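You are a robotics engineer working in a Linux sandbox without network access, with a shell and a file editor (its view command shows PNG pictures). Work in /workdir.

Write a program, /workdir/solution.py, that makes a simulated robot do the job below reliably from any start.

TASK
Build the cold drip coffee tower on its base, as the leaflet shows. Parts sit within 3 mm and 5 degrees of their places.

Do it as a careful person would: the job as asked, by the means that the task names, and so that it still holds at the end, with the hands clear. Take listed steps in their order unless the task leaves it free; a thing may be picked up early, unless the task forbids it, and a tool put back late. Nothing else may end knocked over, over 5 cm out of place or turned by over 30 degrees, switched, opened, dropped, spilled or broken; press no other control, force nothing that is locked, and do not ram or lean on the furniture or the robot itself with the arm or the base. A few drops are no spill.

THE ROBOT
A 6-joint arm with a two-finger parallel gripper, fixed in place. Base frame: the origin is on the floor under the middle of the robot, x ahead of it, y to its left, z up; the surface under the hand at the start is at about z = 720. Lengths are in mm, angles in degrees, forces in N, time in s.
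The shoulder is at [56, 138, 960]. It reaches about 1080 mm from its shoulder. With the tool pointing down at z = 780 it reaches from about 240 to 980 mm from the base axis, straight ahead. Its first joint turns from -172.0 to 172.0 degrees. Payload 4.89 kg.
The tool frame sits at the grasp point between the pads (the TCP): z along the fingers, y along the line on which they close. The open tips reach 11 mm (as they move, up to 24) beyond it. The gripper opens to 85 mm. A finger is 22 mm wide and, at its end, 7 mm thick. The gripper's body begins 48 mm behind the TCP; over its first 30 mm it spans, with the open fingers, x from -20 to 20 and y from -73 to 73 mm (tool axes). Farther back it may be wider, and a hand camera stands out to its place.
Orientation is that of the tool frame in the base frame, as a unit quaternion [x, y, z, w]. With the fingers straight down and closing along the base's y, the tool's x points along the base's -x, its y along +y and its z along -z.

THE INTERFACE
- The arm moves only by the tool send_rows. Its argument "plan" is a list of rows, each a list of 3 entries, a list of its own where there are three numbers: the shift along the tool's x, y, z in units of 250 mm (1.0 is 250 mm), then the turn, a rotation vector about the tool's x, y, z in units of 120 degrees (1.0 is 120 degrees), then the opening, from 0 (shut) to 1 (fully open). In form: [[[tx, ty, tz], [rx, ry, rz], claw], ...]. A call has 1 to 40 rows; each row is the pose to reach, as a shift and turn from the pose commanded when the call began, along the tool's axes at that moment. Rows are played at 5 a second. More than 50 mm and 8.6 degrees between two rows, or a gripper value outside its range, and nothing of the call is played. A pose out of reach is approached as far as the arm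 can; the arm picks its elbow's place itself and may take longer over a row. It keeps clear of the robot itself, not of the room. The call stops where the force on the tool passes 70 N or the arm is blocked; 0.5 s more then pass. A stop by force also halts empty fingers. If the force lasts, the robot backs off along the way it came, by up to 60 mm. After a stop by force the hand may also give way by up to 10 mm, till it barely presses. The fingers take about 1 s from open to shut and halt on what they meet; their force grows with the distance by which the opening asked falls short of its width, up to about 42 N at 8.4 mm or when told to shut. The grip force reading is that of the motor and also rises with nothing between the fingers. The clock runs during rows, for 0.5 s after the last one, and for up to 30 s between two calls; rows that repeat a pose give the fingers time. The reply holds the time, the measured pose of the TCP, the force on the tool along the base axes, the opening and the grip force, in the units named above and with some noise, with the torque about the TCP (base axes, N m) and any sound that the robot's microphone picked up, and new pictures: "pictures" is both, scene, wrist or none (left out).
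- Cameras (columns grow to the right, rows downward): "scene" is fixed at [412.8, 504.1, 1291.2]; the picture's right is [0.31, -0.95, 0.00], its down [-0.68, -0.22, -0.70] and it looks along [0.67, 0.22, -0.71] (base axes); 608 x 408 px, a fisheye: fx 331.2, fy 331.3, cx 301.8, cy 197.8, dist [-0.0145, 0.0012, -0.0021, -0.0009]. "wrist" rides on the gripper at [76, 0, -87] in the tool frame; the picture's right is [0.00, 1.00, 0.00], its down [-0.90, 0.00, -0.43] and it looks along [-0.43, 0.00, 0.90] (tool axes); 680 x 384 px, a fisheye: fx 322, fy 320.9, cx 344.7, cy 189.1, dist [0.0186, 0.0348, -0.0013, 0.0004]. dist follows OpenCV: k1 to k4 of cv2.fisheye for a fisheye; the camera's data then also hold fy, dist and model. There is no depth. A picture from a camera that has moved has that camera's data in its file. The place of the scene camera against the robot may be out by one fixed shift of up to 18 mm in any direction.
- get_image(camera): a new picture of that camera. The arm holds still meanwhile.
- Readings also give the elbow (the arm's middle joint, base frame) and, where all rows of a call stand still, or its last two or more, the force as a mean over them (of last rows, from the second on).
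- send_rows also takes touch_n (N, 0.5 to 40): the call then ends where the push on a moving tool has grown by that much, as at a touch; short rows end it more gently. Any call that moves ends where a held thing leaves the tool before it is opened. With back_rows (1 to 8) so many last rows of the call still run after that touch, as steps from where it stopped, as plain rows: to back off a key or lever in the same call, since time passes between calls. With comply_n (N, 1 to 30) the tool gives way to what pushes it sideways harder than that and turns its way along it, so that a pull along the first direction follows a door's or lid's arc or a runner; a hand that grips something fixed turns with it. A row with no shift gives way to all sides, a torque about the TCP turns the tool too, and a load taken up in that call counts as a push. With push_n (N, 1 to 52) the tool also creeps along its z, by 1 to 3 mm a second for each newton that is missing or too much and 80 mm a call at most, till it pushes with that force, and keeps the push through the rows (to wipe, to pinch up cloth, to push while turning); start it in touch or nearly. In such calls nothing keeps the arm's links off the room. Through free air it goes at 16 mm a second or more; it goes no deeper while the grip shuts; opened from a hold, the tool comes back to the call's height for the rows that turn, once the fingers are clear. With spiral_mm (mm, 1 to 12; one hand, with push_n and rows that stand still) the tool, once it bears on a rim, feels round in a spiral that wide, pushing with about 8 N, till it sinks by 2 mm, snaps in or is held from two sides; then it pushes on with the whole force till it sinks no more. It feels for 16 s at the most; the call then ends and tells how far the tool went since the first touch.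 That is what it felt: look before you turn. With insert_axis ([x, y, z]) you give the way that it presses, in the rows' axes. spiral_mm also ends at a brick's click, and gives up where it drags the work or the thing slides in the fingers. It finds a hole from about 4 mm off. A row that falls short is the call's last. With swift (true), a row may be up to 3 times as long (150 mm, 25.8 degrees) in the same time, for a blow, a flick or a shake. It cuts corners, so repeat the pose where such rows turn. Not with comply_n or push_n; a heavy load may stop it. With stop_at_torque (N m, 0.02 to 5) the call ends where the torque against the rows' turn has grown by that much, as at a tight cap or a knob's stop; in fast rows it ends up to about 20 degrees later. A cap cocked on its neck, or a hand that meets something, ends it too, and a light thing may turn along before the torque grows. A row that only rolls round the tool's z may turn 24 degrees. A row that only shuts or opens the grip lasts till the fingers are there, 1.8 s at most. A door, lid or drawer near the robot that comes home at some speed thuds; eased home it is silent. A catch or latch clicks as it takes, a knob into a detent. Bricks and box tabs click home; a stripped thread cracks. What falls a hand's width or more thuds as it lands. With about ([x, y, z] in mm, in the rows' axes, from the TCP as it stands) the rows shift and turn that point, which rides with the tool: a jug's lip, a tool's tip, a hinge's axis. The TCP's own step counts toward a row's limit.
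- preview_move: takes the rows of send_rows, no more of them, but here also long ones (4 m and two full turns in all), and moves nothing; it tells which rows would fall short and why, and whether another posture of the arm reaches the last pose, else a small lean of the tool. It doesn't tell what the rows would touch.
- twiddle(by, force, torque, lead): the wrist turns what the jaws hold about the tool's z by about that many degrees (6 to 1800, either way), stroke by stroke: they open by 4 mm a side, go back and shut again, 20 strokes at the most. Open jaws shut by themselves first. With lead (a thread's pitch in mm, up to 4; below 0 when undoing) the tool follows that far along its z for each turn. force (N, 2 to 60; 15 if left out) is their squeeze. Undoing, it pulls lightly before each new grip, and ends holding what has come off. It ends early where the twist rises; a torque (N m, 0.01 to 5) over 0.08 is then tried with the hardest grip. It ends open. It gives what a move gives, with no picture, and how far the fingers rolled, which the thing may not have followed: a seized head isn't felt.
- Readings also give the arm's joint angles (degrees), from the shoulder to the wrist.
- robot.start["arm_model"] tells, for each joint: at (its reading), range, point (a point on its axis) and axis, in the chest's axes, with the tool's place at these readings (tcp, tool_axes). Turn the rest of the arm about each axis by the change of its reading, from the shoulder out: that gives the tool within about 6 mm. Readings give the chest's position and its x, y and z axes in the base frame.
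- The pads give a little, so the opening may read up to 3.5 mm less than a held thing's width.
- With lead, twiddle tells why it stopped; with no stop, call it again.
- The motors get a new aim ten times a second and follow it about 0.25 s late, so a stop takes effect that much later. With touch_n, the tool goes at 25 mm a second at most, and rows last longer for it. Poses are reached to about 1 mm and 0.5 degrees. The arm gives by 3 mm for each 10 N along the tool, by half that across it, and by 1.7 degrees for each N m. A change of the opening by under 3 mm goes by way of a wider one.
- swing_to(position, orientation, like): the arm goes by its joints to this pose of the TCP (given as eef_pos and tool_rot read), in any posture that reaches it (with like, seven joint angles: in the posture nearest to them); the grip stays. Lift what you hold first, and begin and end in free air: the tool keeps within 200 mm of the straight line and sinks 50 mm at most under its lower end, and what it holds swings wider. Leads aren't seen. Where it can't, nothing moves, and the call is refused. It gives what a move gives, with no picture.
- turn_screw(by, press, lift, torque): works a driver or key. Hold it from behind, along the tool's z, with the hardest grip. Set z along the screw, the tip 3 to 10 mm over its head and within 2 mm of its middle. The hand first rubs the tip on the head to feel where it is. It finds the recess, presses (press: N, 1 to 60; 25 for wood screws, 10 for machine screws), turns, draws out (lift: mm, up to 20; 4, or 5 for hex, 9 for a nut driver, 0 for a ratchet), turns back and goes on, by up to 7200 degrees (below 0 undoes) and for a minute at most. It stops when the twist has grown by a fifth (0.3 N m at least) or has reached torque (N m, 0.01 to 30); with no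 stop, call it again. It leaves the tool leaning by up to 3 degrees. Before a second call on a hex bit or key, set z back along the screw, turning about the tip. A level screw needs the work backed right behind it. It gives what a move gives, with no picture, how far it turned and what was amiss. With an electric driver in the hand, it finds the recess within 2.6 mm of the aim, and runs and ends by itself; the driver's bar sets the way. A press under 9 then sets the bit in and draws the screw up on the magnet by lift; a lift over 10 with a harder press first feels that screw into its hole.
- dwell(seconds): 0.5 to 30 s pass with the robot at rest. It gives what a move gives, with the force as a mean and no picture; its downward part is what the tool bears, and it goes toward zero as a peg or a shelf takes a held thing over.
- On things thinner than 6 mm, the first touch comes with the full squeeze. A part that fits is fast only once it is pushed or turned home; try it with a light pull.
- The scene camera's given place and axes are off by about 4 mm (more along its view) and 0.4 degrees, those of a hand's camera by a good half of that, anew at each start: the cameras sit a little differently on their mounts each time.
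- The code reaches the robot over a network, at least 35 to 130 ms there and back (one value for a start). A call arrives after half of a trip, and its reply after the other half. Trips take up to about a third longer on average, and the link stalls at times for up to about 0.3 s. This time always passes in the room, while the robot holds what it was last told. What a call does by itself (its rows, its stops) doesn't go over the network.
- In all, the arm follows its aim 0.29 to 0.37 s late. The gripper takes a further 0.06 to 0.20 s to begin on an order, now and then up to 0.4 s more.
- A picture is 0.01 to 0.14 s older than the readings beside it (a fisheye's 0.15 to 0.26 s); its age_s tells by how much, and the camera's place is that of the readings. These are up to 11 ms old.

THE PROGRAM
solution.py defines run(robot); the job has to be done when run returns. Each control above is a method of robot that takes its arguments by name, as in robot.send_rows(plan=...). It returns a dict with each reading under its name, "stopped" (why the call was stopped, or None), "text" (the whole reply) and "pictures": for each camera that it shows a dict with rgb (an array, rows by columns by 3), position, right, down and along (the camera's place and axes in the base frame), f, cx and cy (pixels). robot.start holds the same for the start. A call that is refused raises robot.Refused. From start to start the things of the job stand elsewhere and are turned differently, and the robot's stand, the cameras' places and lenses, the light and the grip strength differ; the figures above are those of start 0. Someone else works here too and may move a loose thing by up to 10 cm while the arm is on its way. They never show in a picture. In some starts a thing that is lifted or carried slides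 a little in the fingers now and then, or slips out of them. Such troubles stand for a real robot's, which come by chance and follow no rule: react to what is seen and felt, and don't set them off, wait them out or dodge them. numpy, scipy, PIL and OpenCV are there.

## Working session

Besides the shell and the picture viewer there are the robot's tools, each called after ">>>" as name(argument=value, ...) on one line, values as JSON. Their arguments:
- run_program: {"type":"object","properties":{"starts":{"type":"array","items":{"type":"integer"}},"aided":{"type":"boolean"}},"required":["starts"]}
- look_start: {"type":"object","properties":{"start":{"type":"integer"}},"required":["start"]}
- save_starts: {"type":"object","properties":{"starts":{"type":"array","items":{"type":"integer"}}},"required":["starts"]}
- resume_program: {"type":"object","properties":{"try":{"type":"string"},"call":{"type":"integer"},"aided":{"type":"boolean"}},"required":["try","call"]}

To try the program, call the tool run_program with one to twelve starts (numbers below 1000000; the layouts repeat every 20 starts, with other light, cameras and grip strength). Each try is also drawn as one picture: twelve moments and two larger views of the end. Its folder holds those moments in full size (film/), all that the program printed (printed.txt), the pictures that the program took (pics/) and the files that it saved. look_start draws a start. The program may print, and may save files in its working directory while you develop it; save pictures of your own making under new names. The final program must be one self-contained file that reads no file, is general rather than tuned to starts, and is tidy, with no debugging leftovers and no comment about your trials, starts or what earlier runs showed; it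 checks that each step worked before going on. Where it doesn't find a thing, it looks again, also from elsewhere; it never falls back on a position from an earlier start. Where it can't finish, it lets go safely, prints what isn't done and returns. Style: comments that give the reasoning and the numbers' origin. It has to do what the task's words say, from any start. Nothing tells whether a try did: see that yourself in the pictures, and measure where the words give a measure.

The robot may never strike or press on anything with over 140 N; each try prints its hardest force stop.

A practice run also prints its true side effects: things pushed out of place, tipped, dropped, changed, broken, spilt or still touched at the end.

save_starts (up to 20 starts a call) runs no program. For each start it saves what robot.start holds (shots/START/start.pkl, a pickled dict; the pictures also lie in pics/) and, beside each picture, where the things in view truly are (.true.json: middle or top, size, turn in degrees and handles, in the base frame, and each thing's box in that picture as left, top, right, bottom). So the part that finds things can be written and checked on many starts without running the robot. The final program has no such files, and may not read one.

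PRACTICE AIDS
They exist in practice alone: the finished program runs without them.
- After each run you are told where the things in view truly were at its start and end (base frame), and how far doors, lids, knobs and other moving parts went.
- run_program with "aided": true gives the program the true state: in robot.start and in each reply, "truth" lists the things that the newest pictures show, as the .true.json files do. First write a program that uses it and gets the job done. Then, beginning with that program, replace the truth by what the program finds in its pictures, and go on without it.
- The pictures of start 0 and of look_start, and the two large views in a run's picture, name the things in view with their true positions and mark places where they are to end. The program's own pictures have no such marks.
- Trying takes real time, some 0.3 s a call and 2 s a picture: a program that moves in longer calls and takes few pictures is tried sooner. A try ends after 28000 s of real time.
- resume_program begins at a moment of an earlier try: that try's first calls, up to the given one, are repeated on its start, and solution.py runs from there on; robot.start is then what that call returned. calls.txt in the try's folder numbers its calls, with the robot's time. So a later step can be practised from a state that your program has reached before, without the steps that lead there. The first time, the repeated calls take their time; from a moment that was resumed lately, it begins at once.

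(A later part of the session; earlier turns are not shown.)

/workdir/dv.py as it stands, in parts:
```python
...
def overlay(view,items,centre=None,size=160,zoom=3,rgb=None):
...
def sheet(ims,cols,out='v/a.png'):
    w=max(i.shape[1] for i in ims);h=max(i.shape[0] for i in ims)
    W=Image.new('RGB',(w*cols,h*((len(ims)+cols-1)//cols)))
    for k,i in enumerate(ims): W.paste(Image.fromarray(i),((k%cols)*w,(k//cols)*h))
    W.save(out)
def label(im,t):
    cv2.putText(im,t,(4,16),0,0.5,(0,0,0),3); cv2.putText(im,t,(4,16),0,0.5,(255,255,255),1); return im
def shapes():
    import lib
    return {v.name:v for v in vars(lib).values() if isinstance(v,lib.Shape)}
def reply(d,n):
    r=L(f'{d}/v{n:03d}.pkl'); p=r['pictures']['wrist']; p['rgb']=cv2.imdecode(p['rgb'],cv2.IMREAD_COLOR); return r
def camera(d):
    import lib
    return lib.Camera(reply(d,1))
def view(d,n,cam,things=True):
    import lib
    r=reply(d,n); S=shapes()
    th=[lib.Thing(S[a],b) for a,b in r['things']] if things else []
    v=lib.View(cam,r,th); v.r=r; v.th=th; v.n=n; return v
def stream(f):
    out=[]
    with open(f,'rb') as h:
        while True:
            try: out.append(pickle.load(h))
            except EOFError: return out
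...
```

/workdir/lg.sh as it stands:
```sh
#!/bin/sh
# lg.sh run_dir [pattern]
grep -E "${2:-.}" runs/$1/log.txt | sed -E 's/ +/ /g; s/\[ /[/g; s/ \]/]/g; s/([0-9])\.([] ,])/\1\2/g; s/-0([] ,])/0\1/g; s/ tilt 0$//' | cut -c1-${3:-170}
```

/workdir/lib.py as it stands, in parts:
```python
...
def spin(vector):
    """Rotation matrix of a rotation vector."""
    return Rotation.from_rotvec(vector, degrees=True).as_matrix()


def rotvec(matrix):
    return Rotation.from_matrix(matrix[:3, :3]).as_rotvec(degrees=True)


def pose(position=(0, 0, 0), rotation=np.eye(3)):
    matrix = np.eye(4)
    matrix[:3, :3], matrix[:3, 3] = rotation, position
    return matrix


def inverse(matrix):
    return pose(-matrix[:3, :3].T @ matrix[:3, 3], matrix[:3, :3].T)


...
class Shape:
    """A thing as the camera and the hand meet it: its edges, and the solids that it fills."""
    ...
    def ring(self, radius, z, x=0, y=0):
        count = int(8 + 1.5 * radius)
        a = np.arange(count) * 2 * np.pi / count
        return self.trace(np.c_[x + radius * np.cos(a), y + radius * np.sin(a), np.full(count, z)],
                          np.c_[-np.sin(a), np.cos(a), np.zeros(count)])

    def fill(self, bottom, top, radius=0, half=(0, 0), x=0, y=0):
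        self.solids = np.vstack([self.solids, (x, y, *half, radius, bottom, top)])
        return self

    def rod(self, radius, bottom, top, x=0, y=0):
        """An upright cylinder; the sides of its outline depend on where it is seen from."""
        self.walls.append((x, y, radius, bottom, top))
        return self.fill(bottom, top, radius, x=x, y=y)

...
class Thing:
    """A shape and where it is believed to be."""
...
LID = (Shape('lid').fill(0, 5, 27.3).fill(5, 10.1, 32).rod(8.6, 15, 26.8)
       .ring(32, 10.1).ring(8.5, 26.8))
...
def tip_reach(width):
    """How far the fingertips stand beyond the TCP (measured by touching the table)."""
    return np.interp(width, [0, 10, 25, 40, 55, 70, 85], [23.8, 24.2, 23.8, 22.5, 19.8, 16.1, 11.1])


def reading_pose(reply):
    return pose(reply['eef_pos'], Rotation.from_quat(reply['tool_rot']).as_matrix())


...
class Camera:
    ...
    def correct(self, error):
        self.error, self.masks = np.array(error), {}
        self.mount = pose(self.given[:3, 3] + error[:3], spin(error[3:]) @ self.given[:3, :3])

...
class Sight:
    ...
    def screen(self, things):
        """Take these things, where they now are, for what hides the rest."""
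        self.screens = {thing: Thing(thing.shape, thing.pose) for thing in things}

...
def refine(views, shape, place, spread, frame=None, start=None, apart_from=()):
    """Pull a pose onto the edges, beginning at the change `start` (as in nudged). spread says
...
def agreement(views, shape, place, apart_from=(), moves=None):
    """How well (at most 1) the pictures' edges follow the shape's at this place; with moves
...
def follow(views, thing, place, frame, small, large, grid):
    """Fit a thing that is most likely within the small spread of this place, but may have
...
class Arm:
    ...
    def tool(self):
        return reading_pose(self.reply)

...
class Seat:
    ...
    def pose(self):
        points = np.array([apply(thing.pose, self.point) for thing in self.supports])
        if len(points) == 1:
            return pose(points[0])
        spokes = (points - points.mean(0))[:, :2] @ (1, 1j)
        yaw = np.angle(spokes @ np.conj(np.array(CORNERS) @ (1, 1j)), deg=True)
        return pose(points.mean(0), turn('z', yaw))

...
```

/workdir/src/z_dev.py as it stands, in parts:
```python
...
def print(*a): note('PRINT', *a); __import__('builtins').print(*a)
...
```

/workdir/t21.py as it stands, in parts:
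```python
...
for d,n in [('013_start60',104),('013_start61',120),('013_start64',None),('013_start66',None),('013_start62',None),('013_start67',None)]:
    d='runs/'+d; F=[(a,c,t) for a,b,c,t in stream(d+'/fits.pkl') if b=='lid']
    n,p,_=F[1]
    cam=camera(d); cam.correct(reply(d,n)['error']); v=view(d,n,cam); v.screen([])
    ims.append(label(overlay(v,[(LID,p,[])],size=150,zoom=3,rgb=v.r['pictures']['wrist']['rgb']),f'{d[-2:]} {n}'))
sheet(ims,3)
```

View /workdir/v/a.png

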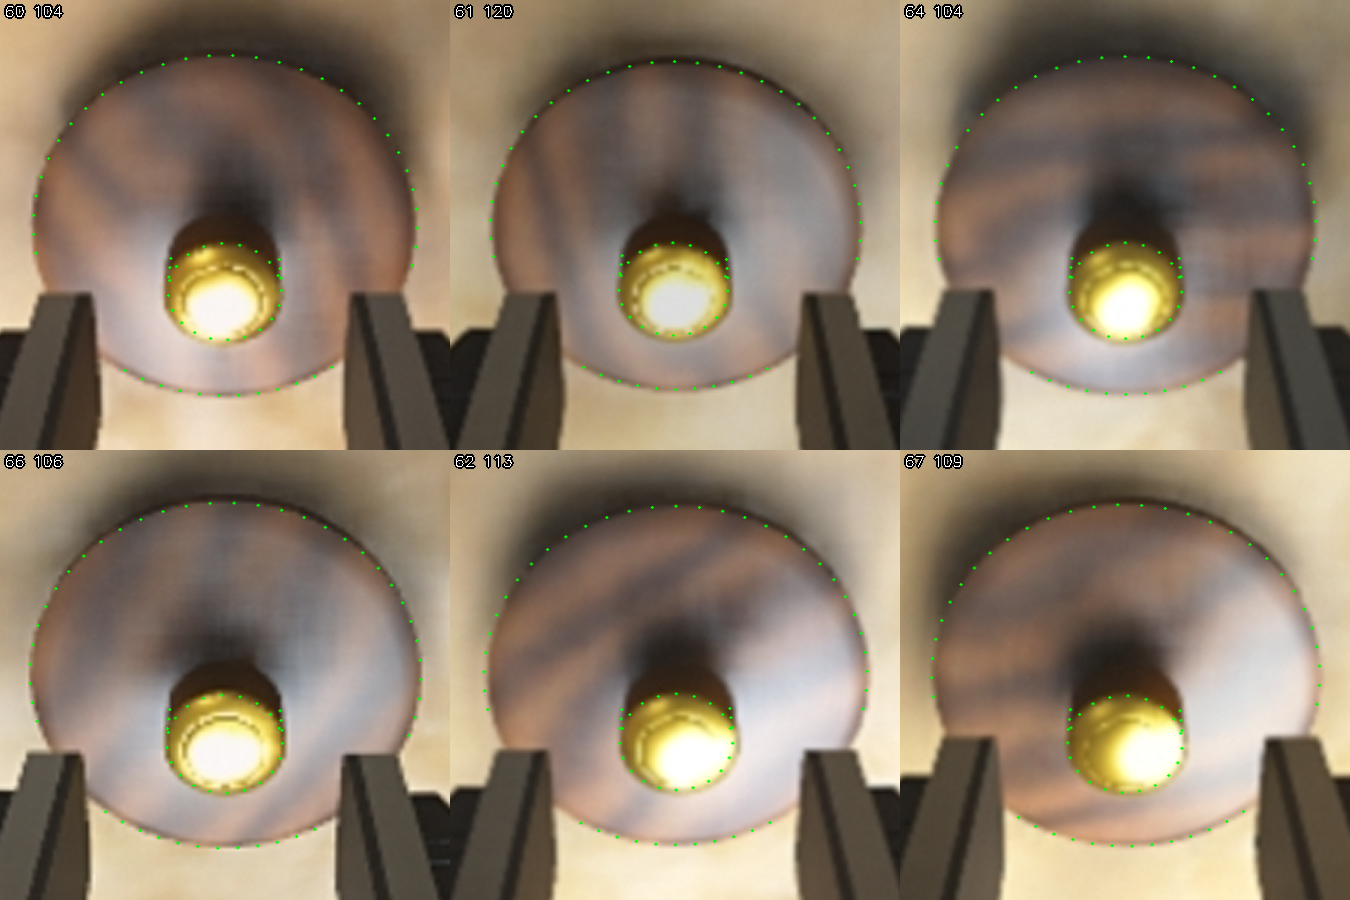

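```bash
cd /workdir && cat > t22.py <<'E'
from dv import *
import lib; from lib import *
def mk(zl=5.7,rl=32,knob=9,zk=26.3,top=True,rk=8.6,rt=32):
    s=Shape('lid').fill(0,zl,27.3).fill(zl,10.1,32).rod(knob,10.1,zk).ring(rk,zk).ring(rt,10.1)
    if rl: s.ring(rl,zl)
    return s
D=[]
for s in (60,61,62,63,64,66,67):
    d=f'runs/013_start{s}'; F=[(a,c,t) for a,b,c,t in stream(d+'/fits.pkl') if b=='lid']
    cam=camera(d); cam.correct(reply(d,F[0][0])['error'])
    tv=[view(d,n,cam) for n in (F[0][0]-1,F[0][0])]
    hv=[view(d,n,cam) for n,_,t in F if t=='hold'][:2]
    for v in tv+hv: v.screen([])
    D.append((s,tv,F[1][1],hv,hv[0].r['held'][1]))
def dl(a,b,f):
    m=inverse(f)@b@inverse(a)@f; return np.r_[m[:3,3],rotvec(m)]
for name,sh in [('old',LID),('new',mk()),('z5',mk(5)),('z6.5',mk(6.5)),('r31.7',mk(5.7,31.7,rt=31.7)),('k25',mk(zk=25,rk=8.9)),('k27',mk(zk=27.5,rk=8))]:
    R=[];A=[];T=[]
    for s,tv,p,hv,hold in D:
        q=refine(tv,sh,p,(1,1,0,0,0,0)); T.append(np.r_[(inverse(tv[1].tool)[:3,:3]@(q-p)[:3,3])[:2],agreement(tv,sh,q)])
        for v in hv:
            pads=v.tool@pose((0,0,tip_reach(18)-7)); h=v.tool@hold; th=Thing(sh,h)
            sc,f=follow([v],th,h,pads,(.5,.4,.3,.3,.5,0),(1.5,.4,4,.5,4,0),{0:(-6,6,1),2:(-3,14,1),4:(-16,16,2)})
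            R.append(np.r_[dl(h,f,pose(h[:3,3],v.tool[:3,:3])),sc])
    R=np.array(R); print(f'{name:6s}','table',np.mean(T,0),'hold mean',R.mean(0),'sd',R.std(0))
E
python3 t22.py; ./lg.sh 013_start61 . 130 | awk '/STEP 15/{f=1} f' | head -24; for s in 60 61 62 63 64 65 66 67; do ./lg.sh 013_start$s 'MISS|PREVIEW|RELOC|SOUND|found valve|calib' 140; done
```

```text
old    table [-0.21 -0.05  0.76] hold mean [ 0.17 -0.    0.03  0.13 -0.56 -0.    0.61] sd [0.13 0.23 0.08 0.13 0.71 0.   0.06]
new    table [-0.15  0.04  0.74] hold mean [-0.17 -0.02 -0.06  0.03  0.39 -0.    0.66] sd [0.24 0.23 0.08 0.11 0.16 0.   0.05]
z5     table [-0.19  0.02  0.75] hold mean [-0.33 -0.02 -0.02 -0.02  0.35  0.    0.65] sd [0.23 0.23 0.07 0.1  0.16 0.   0.05]
z6.5   table [-0.15  0.05  0.74] hold mean [-0.   -0.02 -0.11  0.09  0.31  0.    0.68] sd [0.25 0.24 0.09 0.12 0.18 0.   0.04]
r31.7  table [-0.26  0.03  0.73] hold mean [-0.08 -0.01 -0.22  0.03  0.39  0.    0.63] sd [0.24 0.23 0.07 0.13 0.16 0.   0.04]
k25    table [-0.15  0.07  0.73] hold mean [-0.18 -0.02 -0.07  0.02  0.35 -0.    0.64] sd [0.24 0.24 0.09 0.09 0.17 0.   0.04]
k27    table [-0.04  0.05  0.74] hold mean [-0.25 -0.02  0.07  0.15  0.01 -0.    0.63] sd [0.25 0.23 0.06 0.11 0.22 0.   0.04]
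[378 v93] STEP 15 valve t 716.40
[378 v93] take valve [541.3 547.6 730.9] yaw,pitch [-64.9 -20] open 30.50 room 6.36
[381 v94] spot valve 0.64 [541.7 547.7 731.2] tilt 93.01 
[383 v95] fit valve 1 0.67 moved [-0.1 0 0] [0.1 0 0.1] 
[383 v95] fit valve 2 0.69 moved [0 0 0] [0 0 0] 
[386 v95] grip 14.80 39.60 miss [-0.7 -0.2 0.3] F [-0.2, -0.2, -0.1]
[387 v95] put 40.72 [-64.9 -19.5]
[390 v96] hold 0.63 [0 -0.1 0 -0.2 0 0] w 14.80 
[392 v96] down 3 [0 0] short -0.11 at [1.2 0.4] F [-1.2, 0.8, 1.4] True
[395 v96] take valve [358.9 203.2 731.1] yaw,pitch [115.1 -45] open 30.50 room 10.70
[399 v97] spot valve 0.66 [359 203.1 730.8] tilt 92.20 
[401 v98] fit valve 1 0.67 moved [0.1 -0.2 0] [0 0 0] 
[401 v98] fit valve 2 0.71 moved [-0.1 0.1 0] [0.1 0 0] 
[404 v98] grip 14.90 40.10 miss [0 0.7 0.2] F [0.6, -0.2, 0.5]
[405 v98] put 29.34 [30 48]
[408 v99] hold 0.59 [0.2 -0.2 0 0 -0.5 0] w 14.90 
[408 v99] fit valve socket 1 0.64 moved [-0.1 0.7 0] [0 0 0] 
[411 v100] follow valve k0.54 m0.66 [-0.2 0 4.1 0.3 16 0] kept [0 0.1 0 -0.3 -0.5 0]
[411 v100] hold 0.66 [-0.2 0 4.1 0.3 16 0] w 14.90 
[413 v100] down 3 [0 0] short -0.32 at [0.4 0.7] F [0.6, 1.0, 0.8] True
[416 v100] take valve [453.9 417 728] yaw,pitch [30 0] open 30.50 room 32.09
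[419 v101] follow valve k-0.06 m0.50 [-2.1 3.4 0 6.2 -7.8 0] kept [0.9 0.2 0 0 -0.1 0]
[419 v101] fit valve 1 0.50 moved [-2.1 3.4 0] [6.2 -7.8 0] 
[419 v101] take valve [451.8 420.4 728] yaw,pitch [30.1 -9.8] open 30.50 room 35.97
[43 v13] calib [0.5 2.1 -1.1 0 -0.1 0] 0.76
[52 v16] found valve 0.51 [391.7 449.2] 
[43 v13] calib [2.6 0.5 -5 0 -0.2 -0.1] 0.76
[52 v16] found valve 0.46 [541.3 547.6] 
[432 v105] RELOCATE rack 0.88 [-0.8 -1.3 0 0 0 0.2]
[43 v13] calib [1 -1 -0.7 -0.2 -0.1 -0.1] 0.75
[52 v16] found valve 0.46 [492.8 685.7] 
[44 v13] calib [2.3 -0.9 -4.6 -0.2 0 0.1] 0.74
[53 v16] found valve 0.48 [605 487.4] 
[43 v13] calib [-0.1 1.5 -3 0 -0.1 0.1] 0.74
[52 v16] found valve 0.54 [296.3 314.8] 
[9 v2] MISS 3.07
[14 v3] MISS 3.12
[49 v13] calib [-0.5 -2.5 1.2 -0.1 -0.3 -0.2] 0.75
[58 v16] found valve 0.46 [462.9 280] 
[226 v55] MISS 3.05
[231 v56] MISS 3.36
[259 v62] MISS 3.04
[385 v91] MISS 3.14
[43 v13] calib [1.3 1.1 2.6 0 -0.2 -0.3] 0.73
[52 v16] found valve 0.51 [606.2 442.4] 
[324 v78] MISS 3.28
[19 v5] MISS 3.97
[24 v6] MISS 3.57
[29 v7] MISS 4.46
[51 v13] calib [-0.3 0.1 2.7 0 -0.1 -0.1] 0.74
[60 v16] found valve 0.50 [173.4 397.3] 
[83 v21] MISS 3.45
[94 v23] MISS 3.36
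[98 v24] MISS 3.45
[177 v40] MISS 4.76
[181 v40] MISS 4.71
[204 v45] MISS 3.12
[231 v51] MISS 3.71
[320 v70] MISS 3.01
[351 v77] MISS 3.44
[357 v78] MISS 3.07
[366 v80] MISS 3.34
[370 v80] MISS 4.00
[375 v81] MISS 4.31
[399 v86] MISS 3.14
[433 v93] MISS 3.83
[437 v94] MISS 3.19
[483 v103] MISS 3.03
[513 v109] MISS 3.04
[518 v110] MISS 3.43
```

```bash
cd /workdir && ./lg.sh 013_start61 . 130 | awk '/STEP 15/{f=1} f' | sed -n 25,52p; cat > t23.py <<'E'
from dv import *
import lib; from lib import *
d='runs/'+sys.argv[1]; name=sys.argv[2]; ims=[]; cam=camera(d); A=stream(d+'/fits.pkl')
for n in map(int,sys.argv[3:]):
    cam.correct(reply(d,n)['error']); v=view(d,n,cam); v.screen([])
    F=[(shapes()[b],c,[]) for a,b,c,t in A if a==n and b==name][-1:] or [(t.shape,t.pose,[]) for t in v.th if t.shape.name==name][:1]
    ims.append(label(overlay(v,F,size=170,zoom=2.4),f'{d[-2:]} {n}'))
sheet(ims,3)
E
python3 t23.py 013_start61 valve 99 100 101 102 103 106; python3 - <<'E'
from dv import *
from lib import *
for s in (67,65,60):
    d=f'runs/013_start{s}'; M=stream(d+'/moves.pkl'); R=[]
    for (k0,r0),(k,r) in zip(M,M[1:]):
        if r['stopped'] or r0['stopped']: continue
        row=k['plan'][-1]; way=pose(np.array(row[0])*250,spin(np.array(row[1])*120)); T0=reading_pose(r0); T=reading_pose(r)
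        e=T[:3,3]-(T0@way)[:3,3]; R.append(np.r_[np.linalg.norm(way[:3,3]),np.linalg.norm(row[1])*120,e,'touch_n' in k])
    R=np.array(R)
    for a,b in ((0,.01),(.01,1),(1,2),(2,5),(5,30),(30,80),(80,900)):
        X=R[(R[:,0]>=a)&(R[:,0]<b)&((R[:,1]<3)|(a>=30))]
        if len(X): print(s,a,b,len(X),np.sqrt((X[:,2:5]**2).mean(0)))
E
```

```text
[422 v102] follow valve k0.09 m0.51 [2.6 3.1 0 5.1 -6 0] kept [-0.2 0.8 0 0 0.2 0]
[422 v102] fit valve 1 0.51 moved [2.6 3.1 0] [5.1 -6 0] 
[422 v102] take valve [454.4 423.5 728] yaw,pitch [30.4 -17.6] open 30.50 room 33.73
[425 v103] follow valve k-0.11 m0.33 [0.3 0.9 0 2.2 -3.3 0] kept [1.1 0.7 0 -0.1 0 0]
[425 v103] fit valve 1 0.33 moved [0.3 0.9 0] [2.2 -3.3 0] 
[425 v103] PRINT valve: it is not where it was; trying again
[425 v103] SETBACK valve it is not where it was
[432 v105] RELOCATE rack 0.88 [-0.8 -1.3 0 0 0 0.2]
[432 v105] follow valve k0.08 m0.28 [-1.5 -0.9 0 8.8 7.3 0] kept [-0.1 -0.3 0 0.1 -0.1 0]
[432 v105] fit valve 2 0.28 moved [-1.5 -0.9 0] [8.8 7.3 0] 
[444 v109] spot valve 0.56 [481.5 433.7 731.3] tilt 93.29 
[444 v109] take valve [481.5 433.7 731.3] yaw,pitch [29.7 35] open 30.50 room 8.50
[447 v110] spot valve 0.53 [481.4 433.6 731.7] tilt 94.26 
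[449 v111] fit valve 1 0.60 moved [0.1 -0.3 0] [0 0 0.1] 
[449 v111] fit valve 2 0.59 moved [0 0.1 0] [0 0 0] 
[452 v111] grip 14.80 39.60 miss [0 0.4 -0.3] F [-0.1, 0.3, 1.1]
[453 v111] put 14.64 [30 -58.3]
[456 v112] hold 0.65 [0.4 0.1 0.8 -0.2 -1.1 0] w 14.80 
[456 v112] fit valve socket 1 0.76 moved [0 -0.8 0] [0 0 0] 
[459 v113] hold 0.65 [-0.1 0 0.3 0 -0.5 0] w 14.80 
[461 v113] down 3 [0 0] short 0.31 at [0.6 0.5] F [0.9, 0.9, -0.2] True
[464 v113] take valve [452.1 416.3 728] yaw,pitch [30 0] open 30.50 room 32.98
[467 v114] follow valve k0.53 m0.63 [-2.4 -1.1 0 -0.9 2.3 0] kept [-0.3 0 0 0 0.3 0]
[467 v114] fit valve 1 0.63 moved [-2.4 -1.1 0] [-0.9 2.3 0] 
[469 v115] fit valve 1 0.66 moved [0.1 0.3 0] [0.1 0 0] 
[469 v115] fit valve 2 0.67 moved [-0.1 -0.1 0] [-0.1 0 0] 
[472 v115] grip 14.90 40.20 miss [-0.2 -0.4 -0.1] F [-0.1, -0.6, 0.3]
[473 v115] put 40.57 [15 0]
67 0 0.01 182 [0.14 0.16 0.16]
67 0.01 1 17 [0.44 0.7  0.52]
67 1 2 7 [0.47 0.64 0.36]
67 2 5 22 [0.65 0.79 0.55]
67 5 30 27 [0.83 0.87 0.92]
67 30 80 31 [1.11 1.17 1.11]
67 80 900 105 [1.33 1.47 1.47]
65 0 0.01 148 [0.11 0.13 0.18]
65 0.01 1 13 [0.38 0.29 0.65]
65 1 2 2 [0.28 0.51 0.51]
65 2 5 6 [0.3  0.83 0.28]
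65 5 30 19 [0.66 0.89 0.64]
65 30 80 27 [0.78 0.62 0.63]
65 80 900 87 [1.   0.94 1.21]
60 0 0.01 146 [0.14 0.14 0.21]
60 0.01 1 15 [0.3  0.49 0.61]
60 1 2 3 [0.12 0.4  0.31]
60 5 30 25 [0.71 0.49 0.82]
60 30 80 34 [0.77 0.77 0.94]
60 80 900 97 [1.06 0.99 1.03]Traceback (most recent call last):
  File "/workdir/t23.py", line 7, in <module>
    ims.append(label(overlay(v,F,size=170,zoom=2.4),f'{d[-2:]} {n}'))
                     ~~~~~~~^^^^^^^^^^^^^^^^^^^^^^^
  File "/workdir/dv.py", line 11, in overlay
    allp=np.vstack(pts); centre=(allp.min(0)+allp.max(0))/2 if len(allp) else np.array([340,190])
    return _nx.concatenate(arrs, 0, dtype=dtype, casting=casting)
           ~~~~~~~~~~~~~~~^^^^^^^^^^^^^^^^^^^^^^^^^^^^^^^^^^^^^^^
ValueError: need at least one array to concatenate
```

View /workdir/v/a.png

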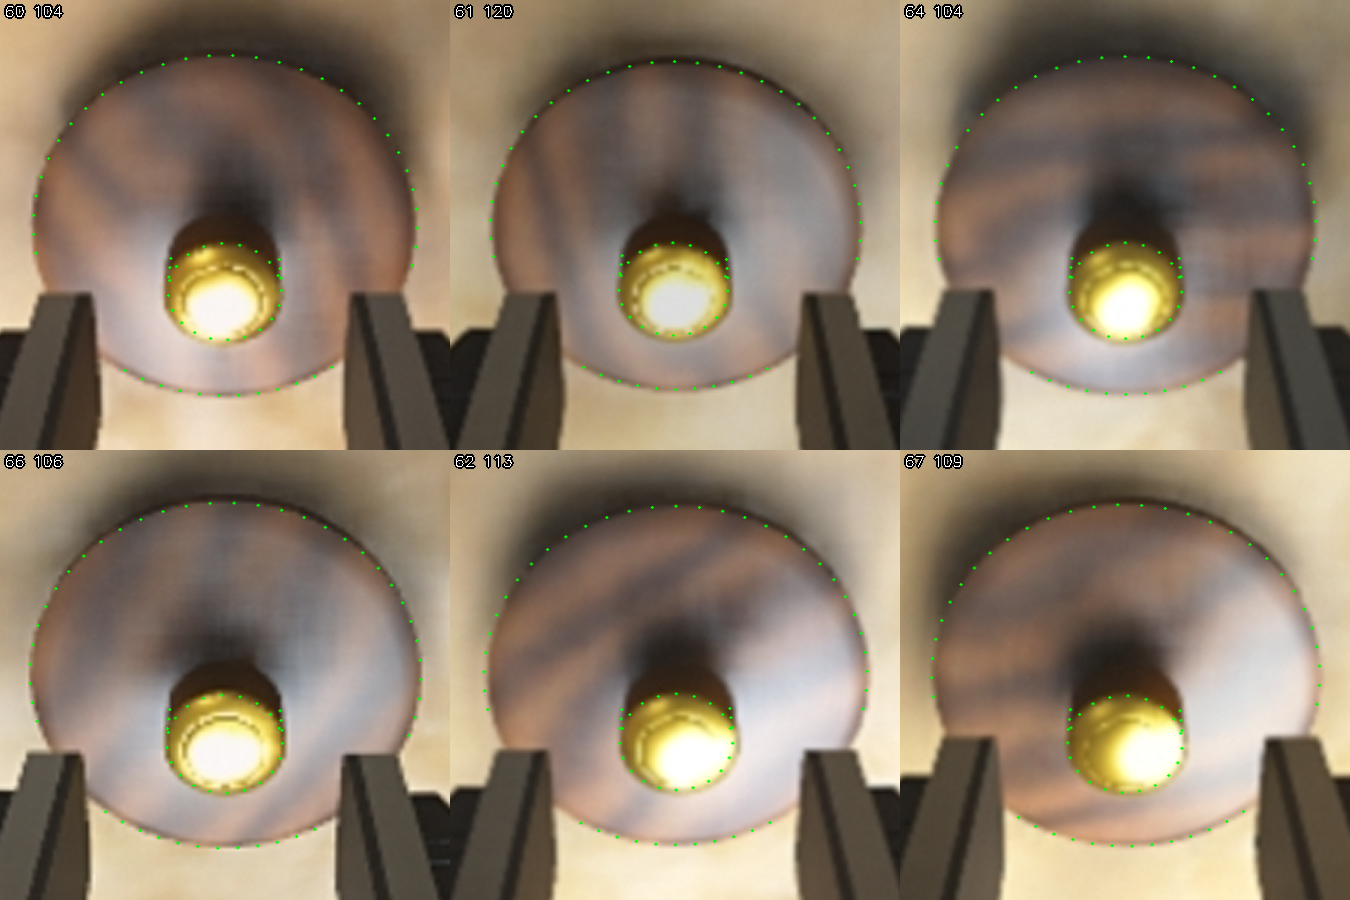

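```bash
cd /workdir && python3 t23.py 013_start61 valve 99 100 101 102 112 113
```

```text
(no output)
```

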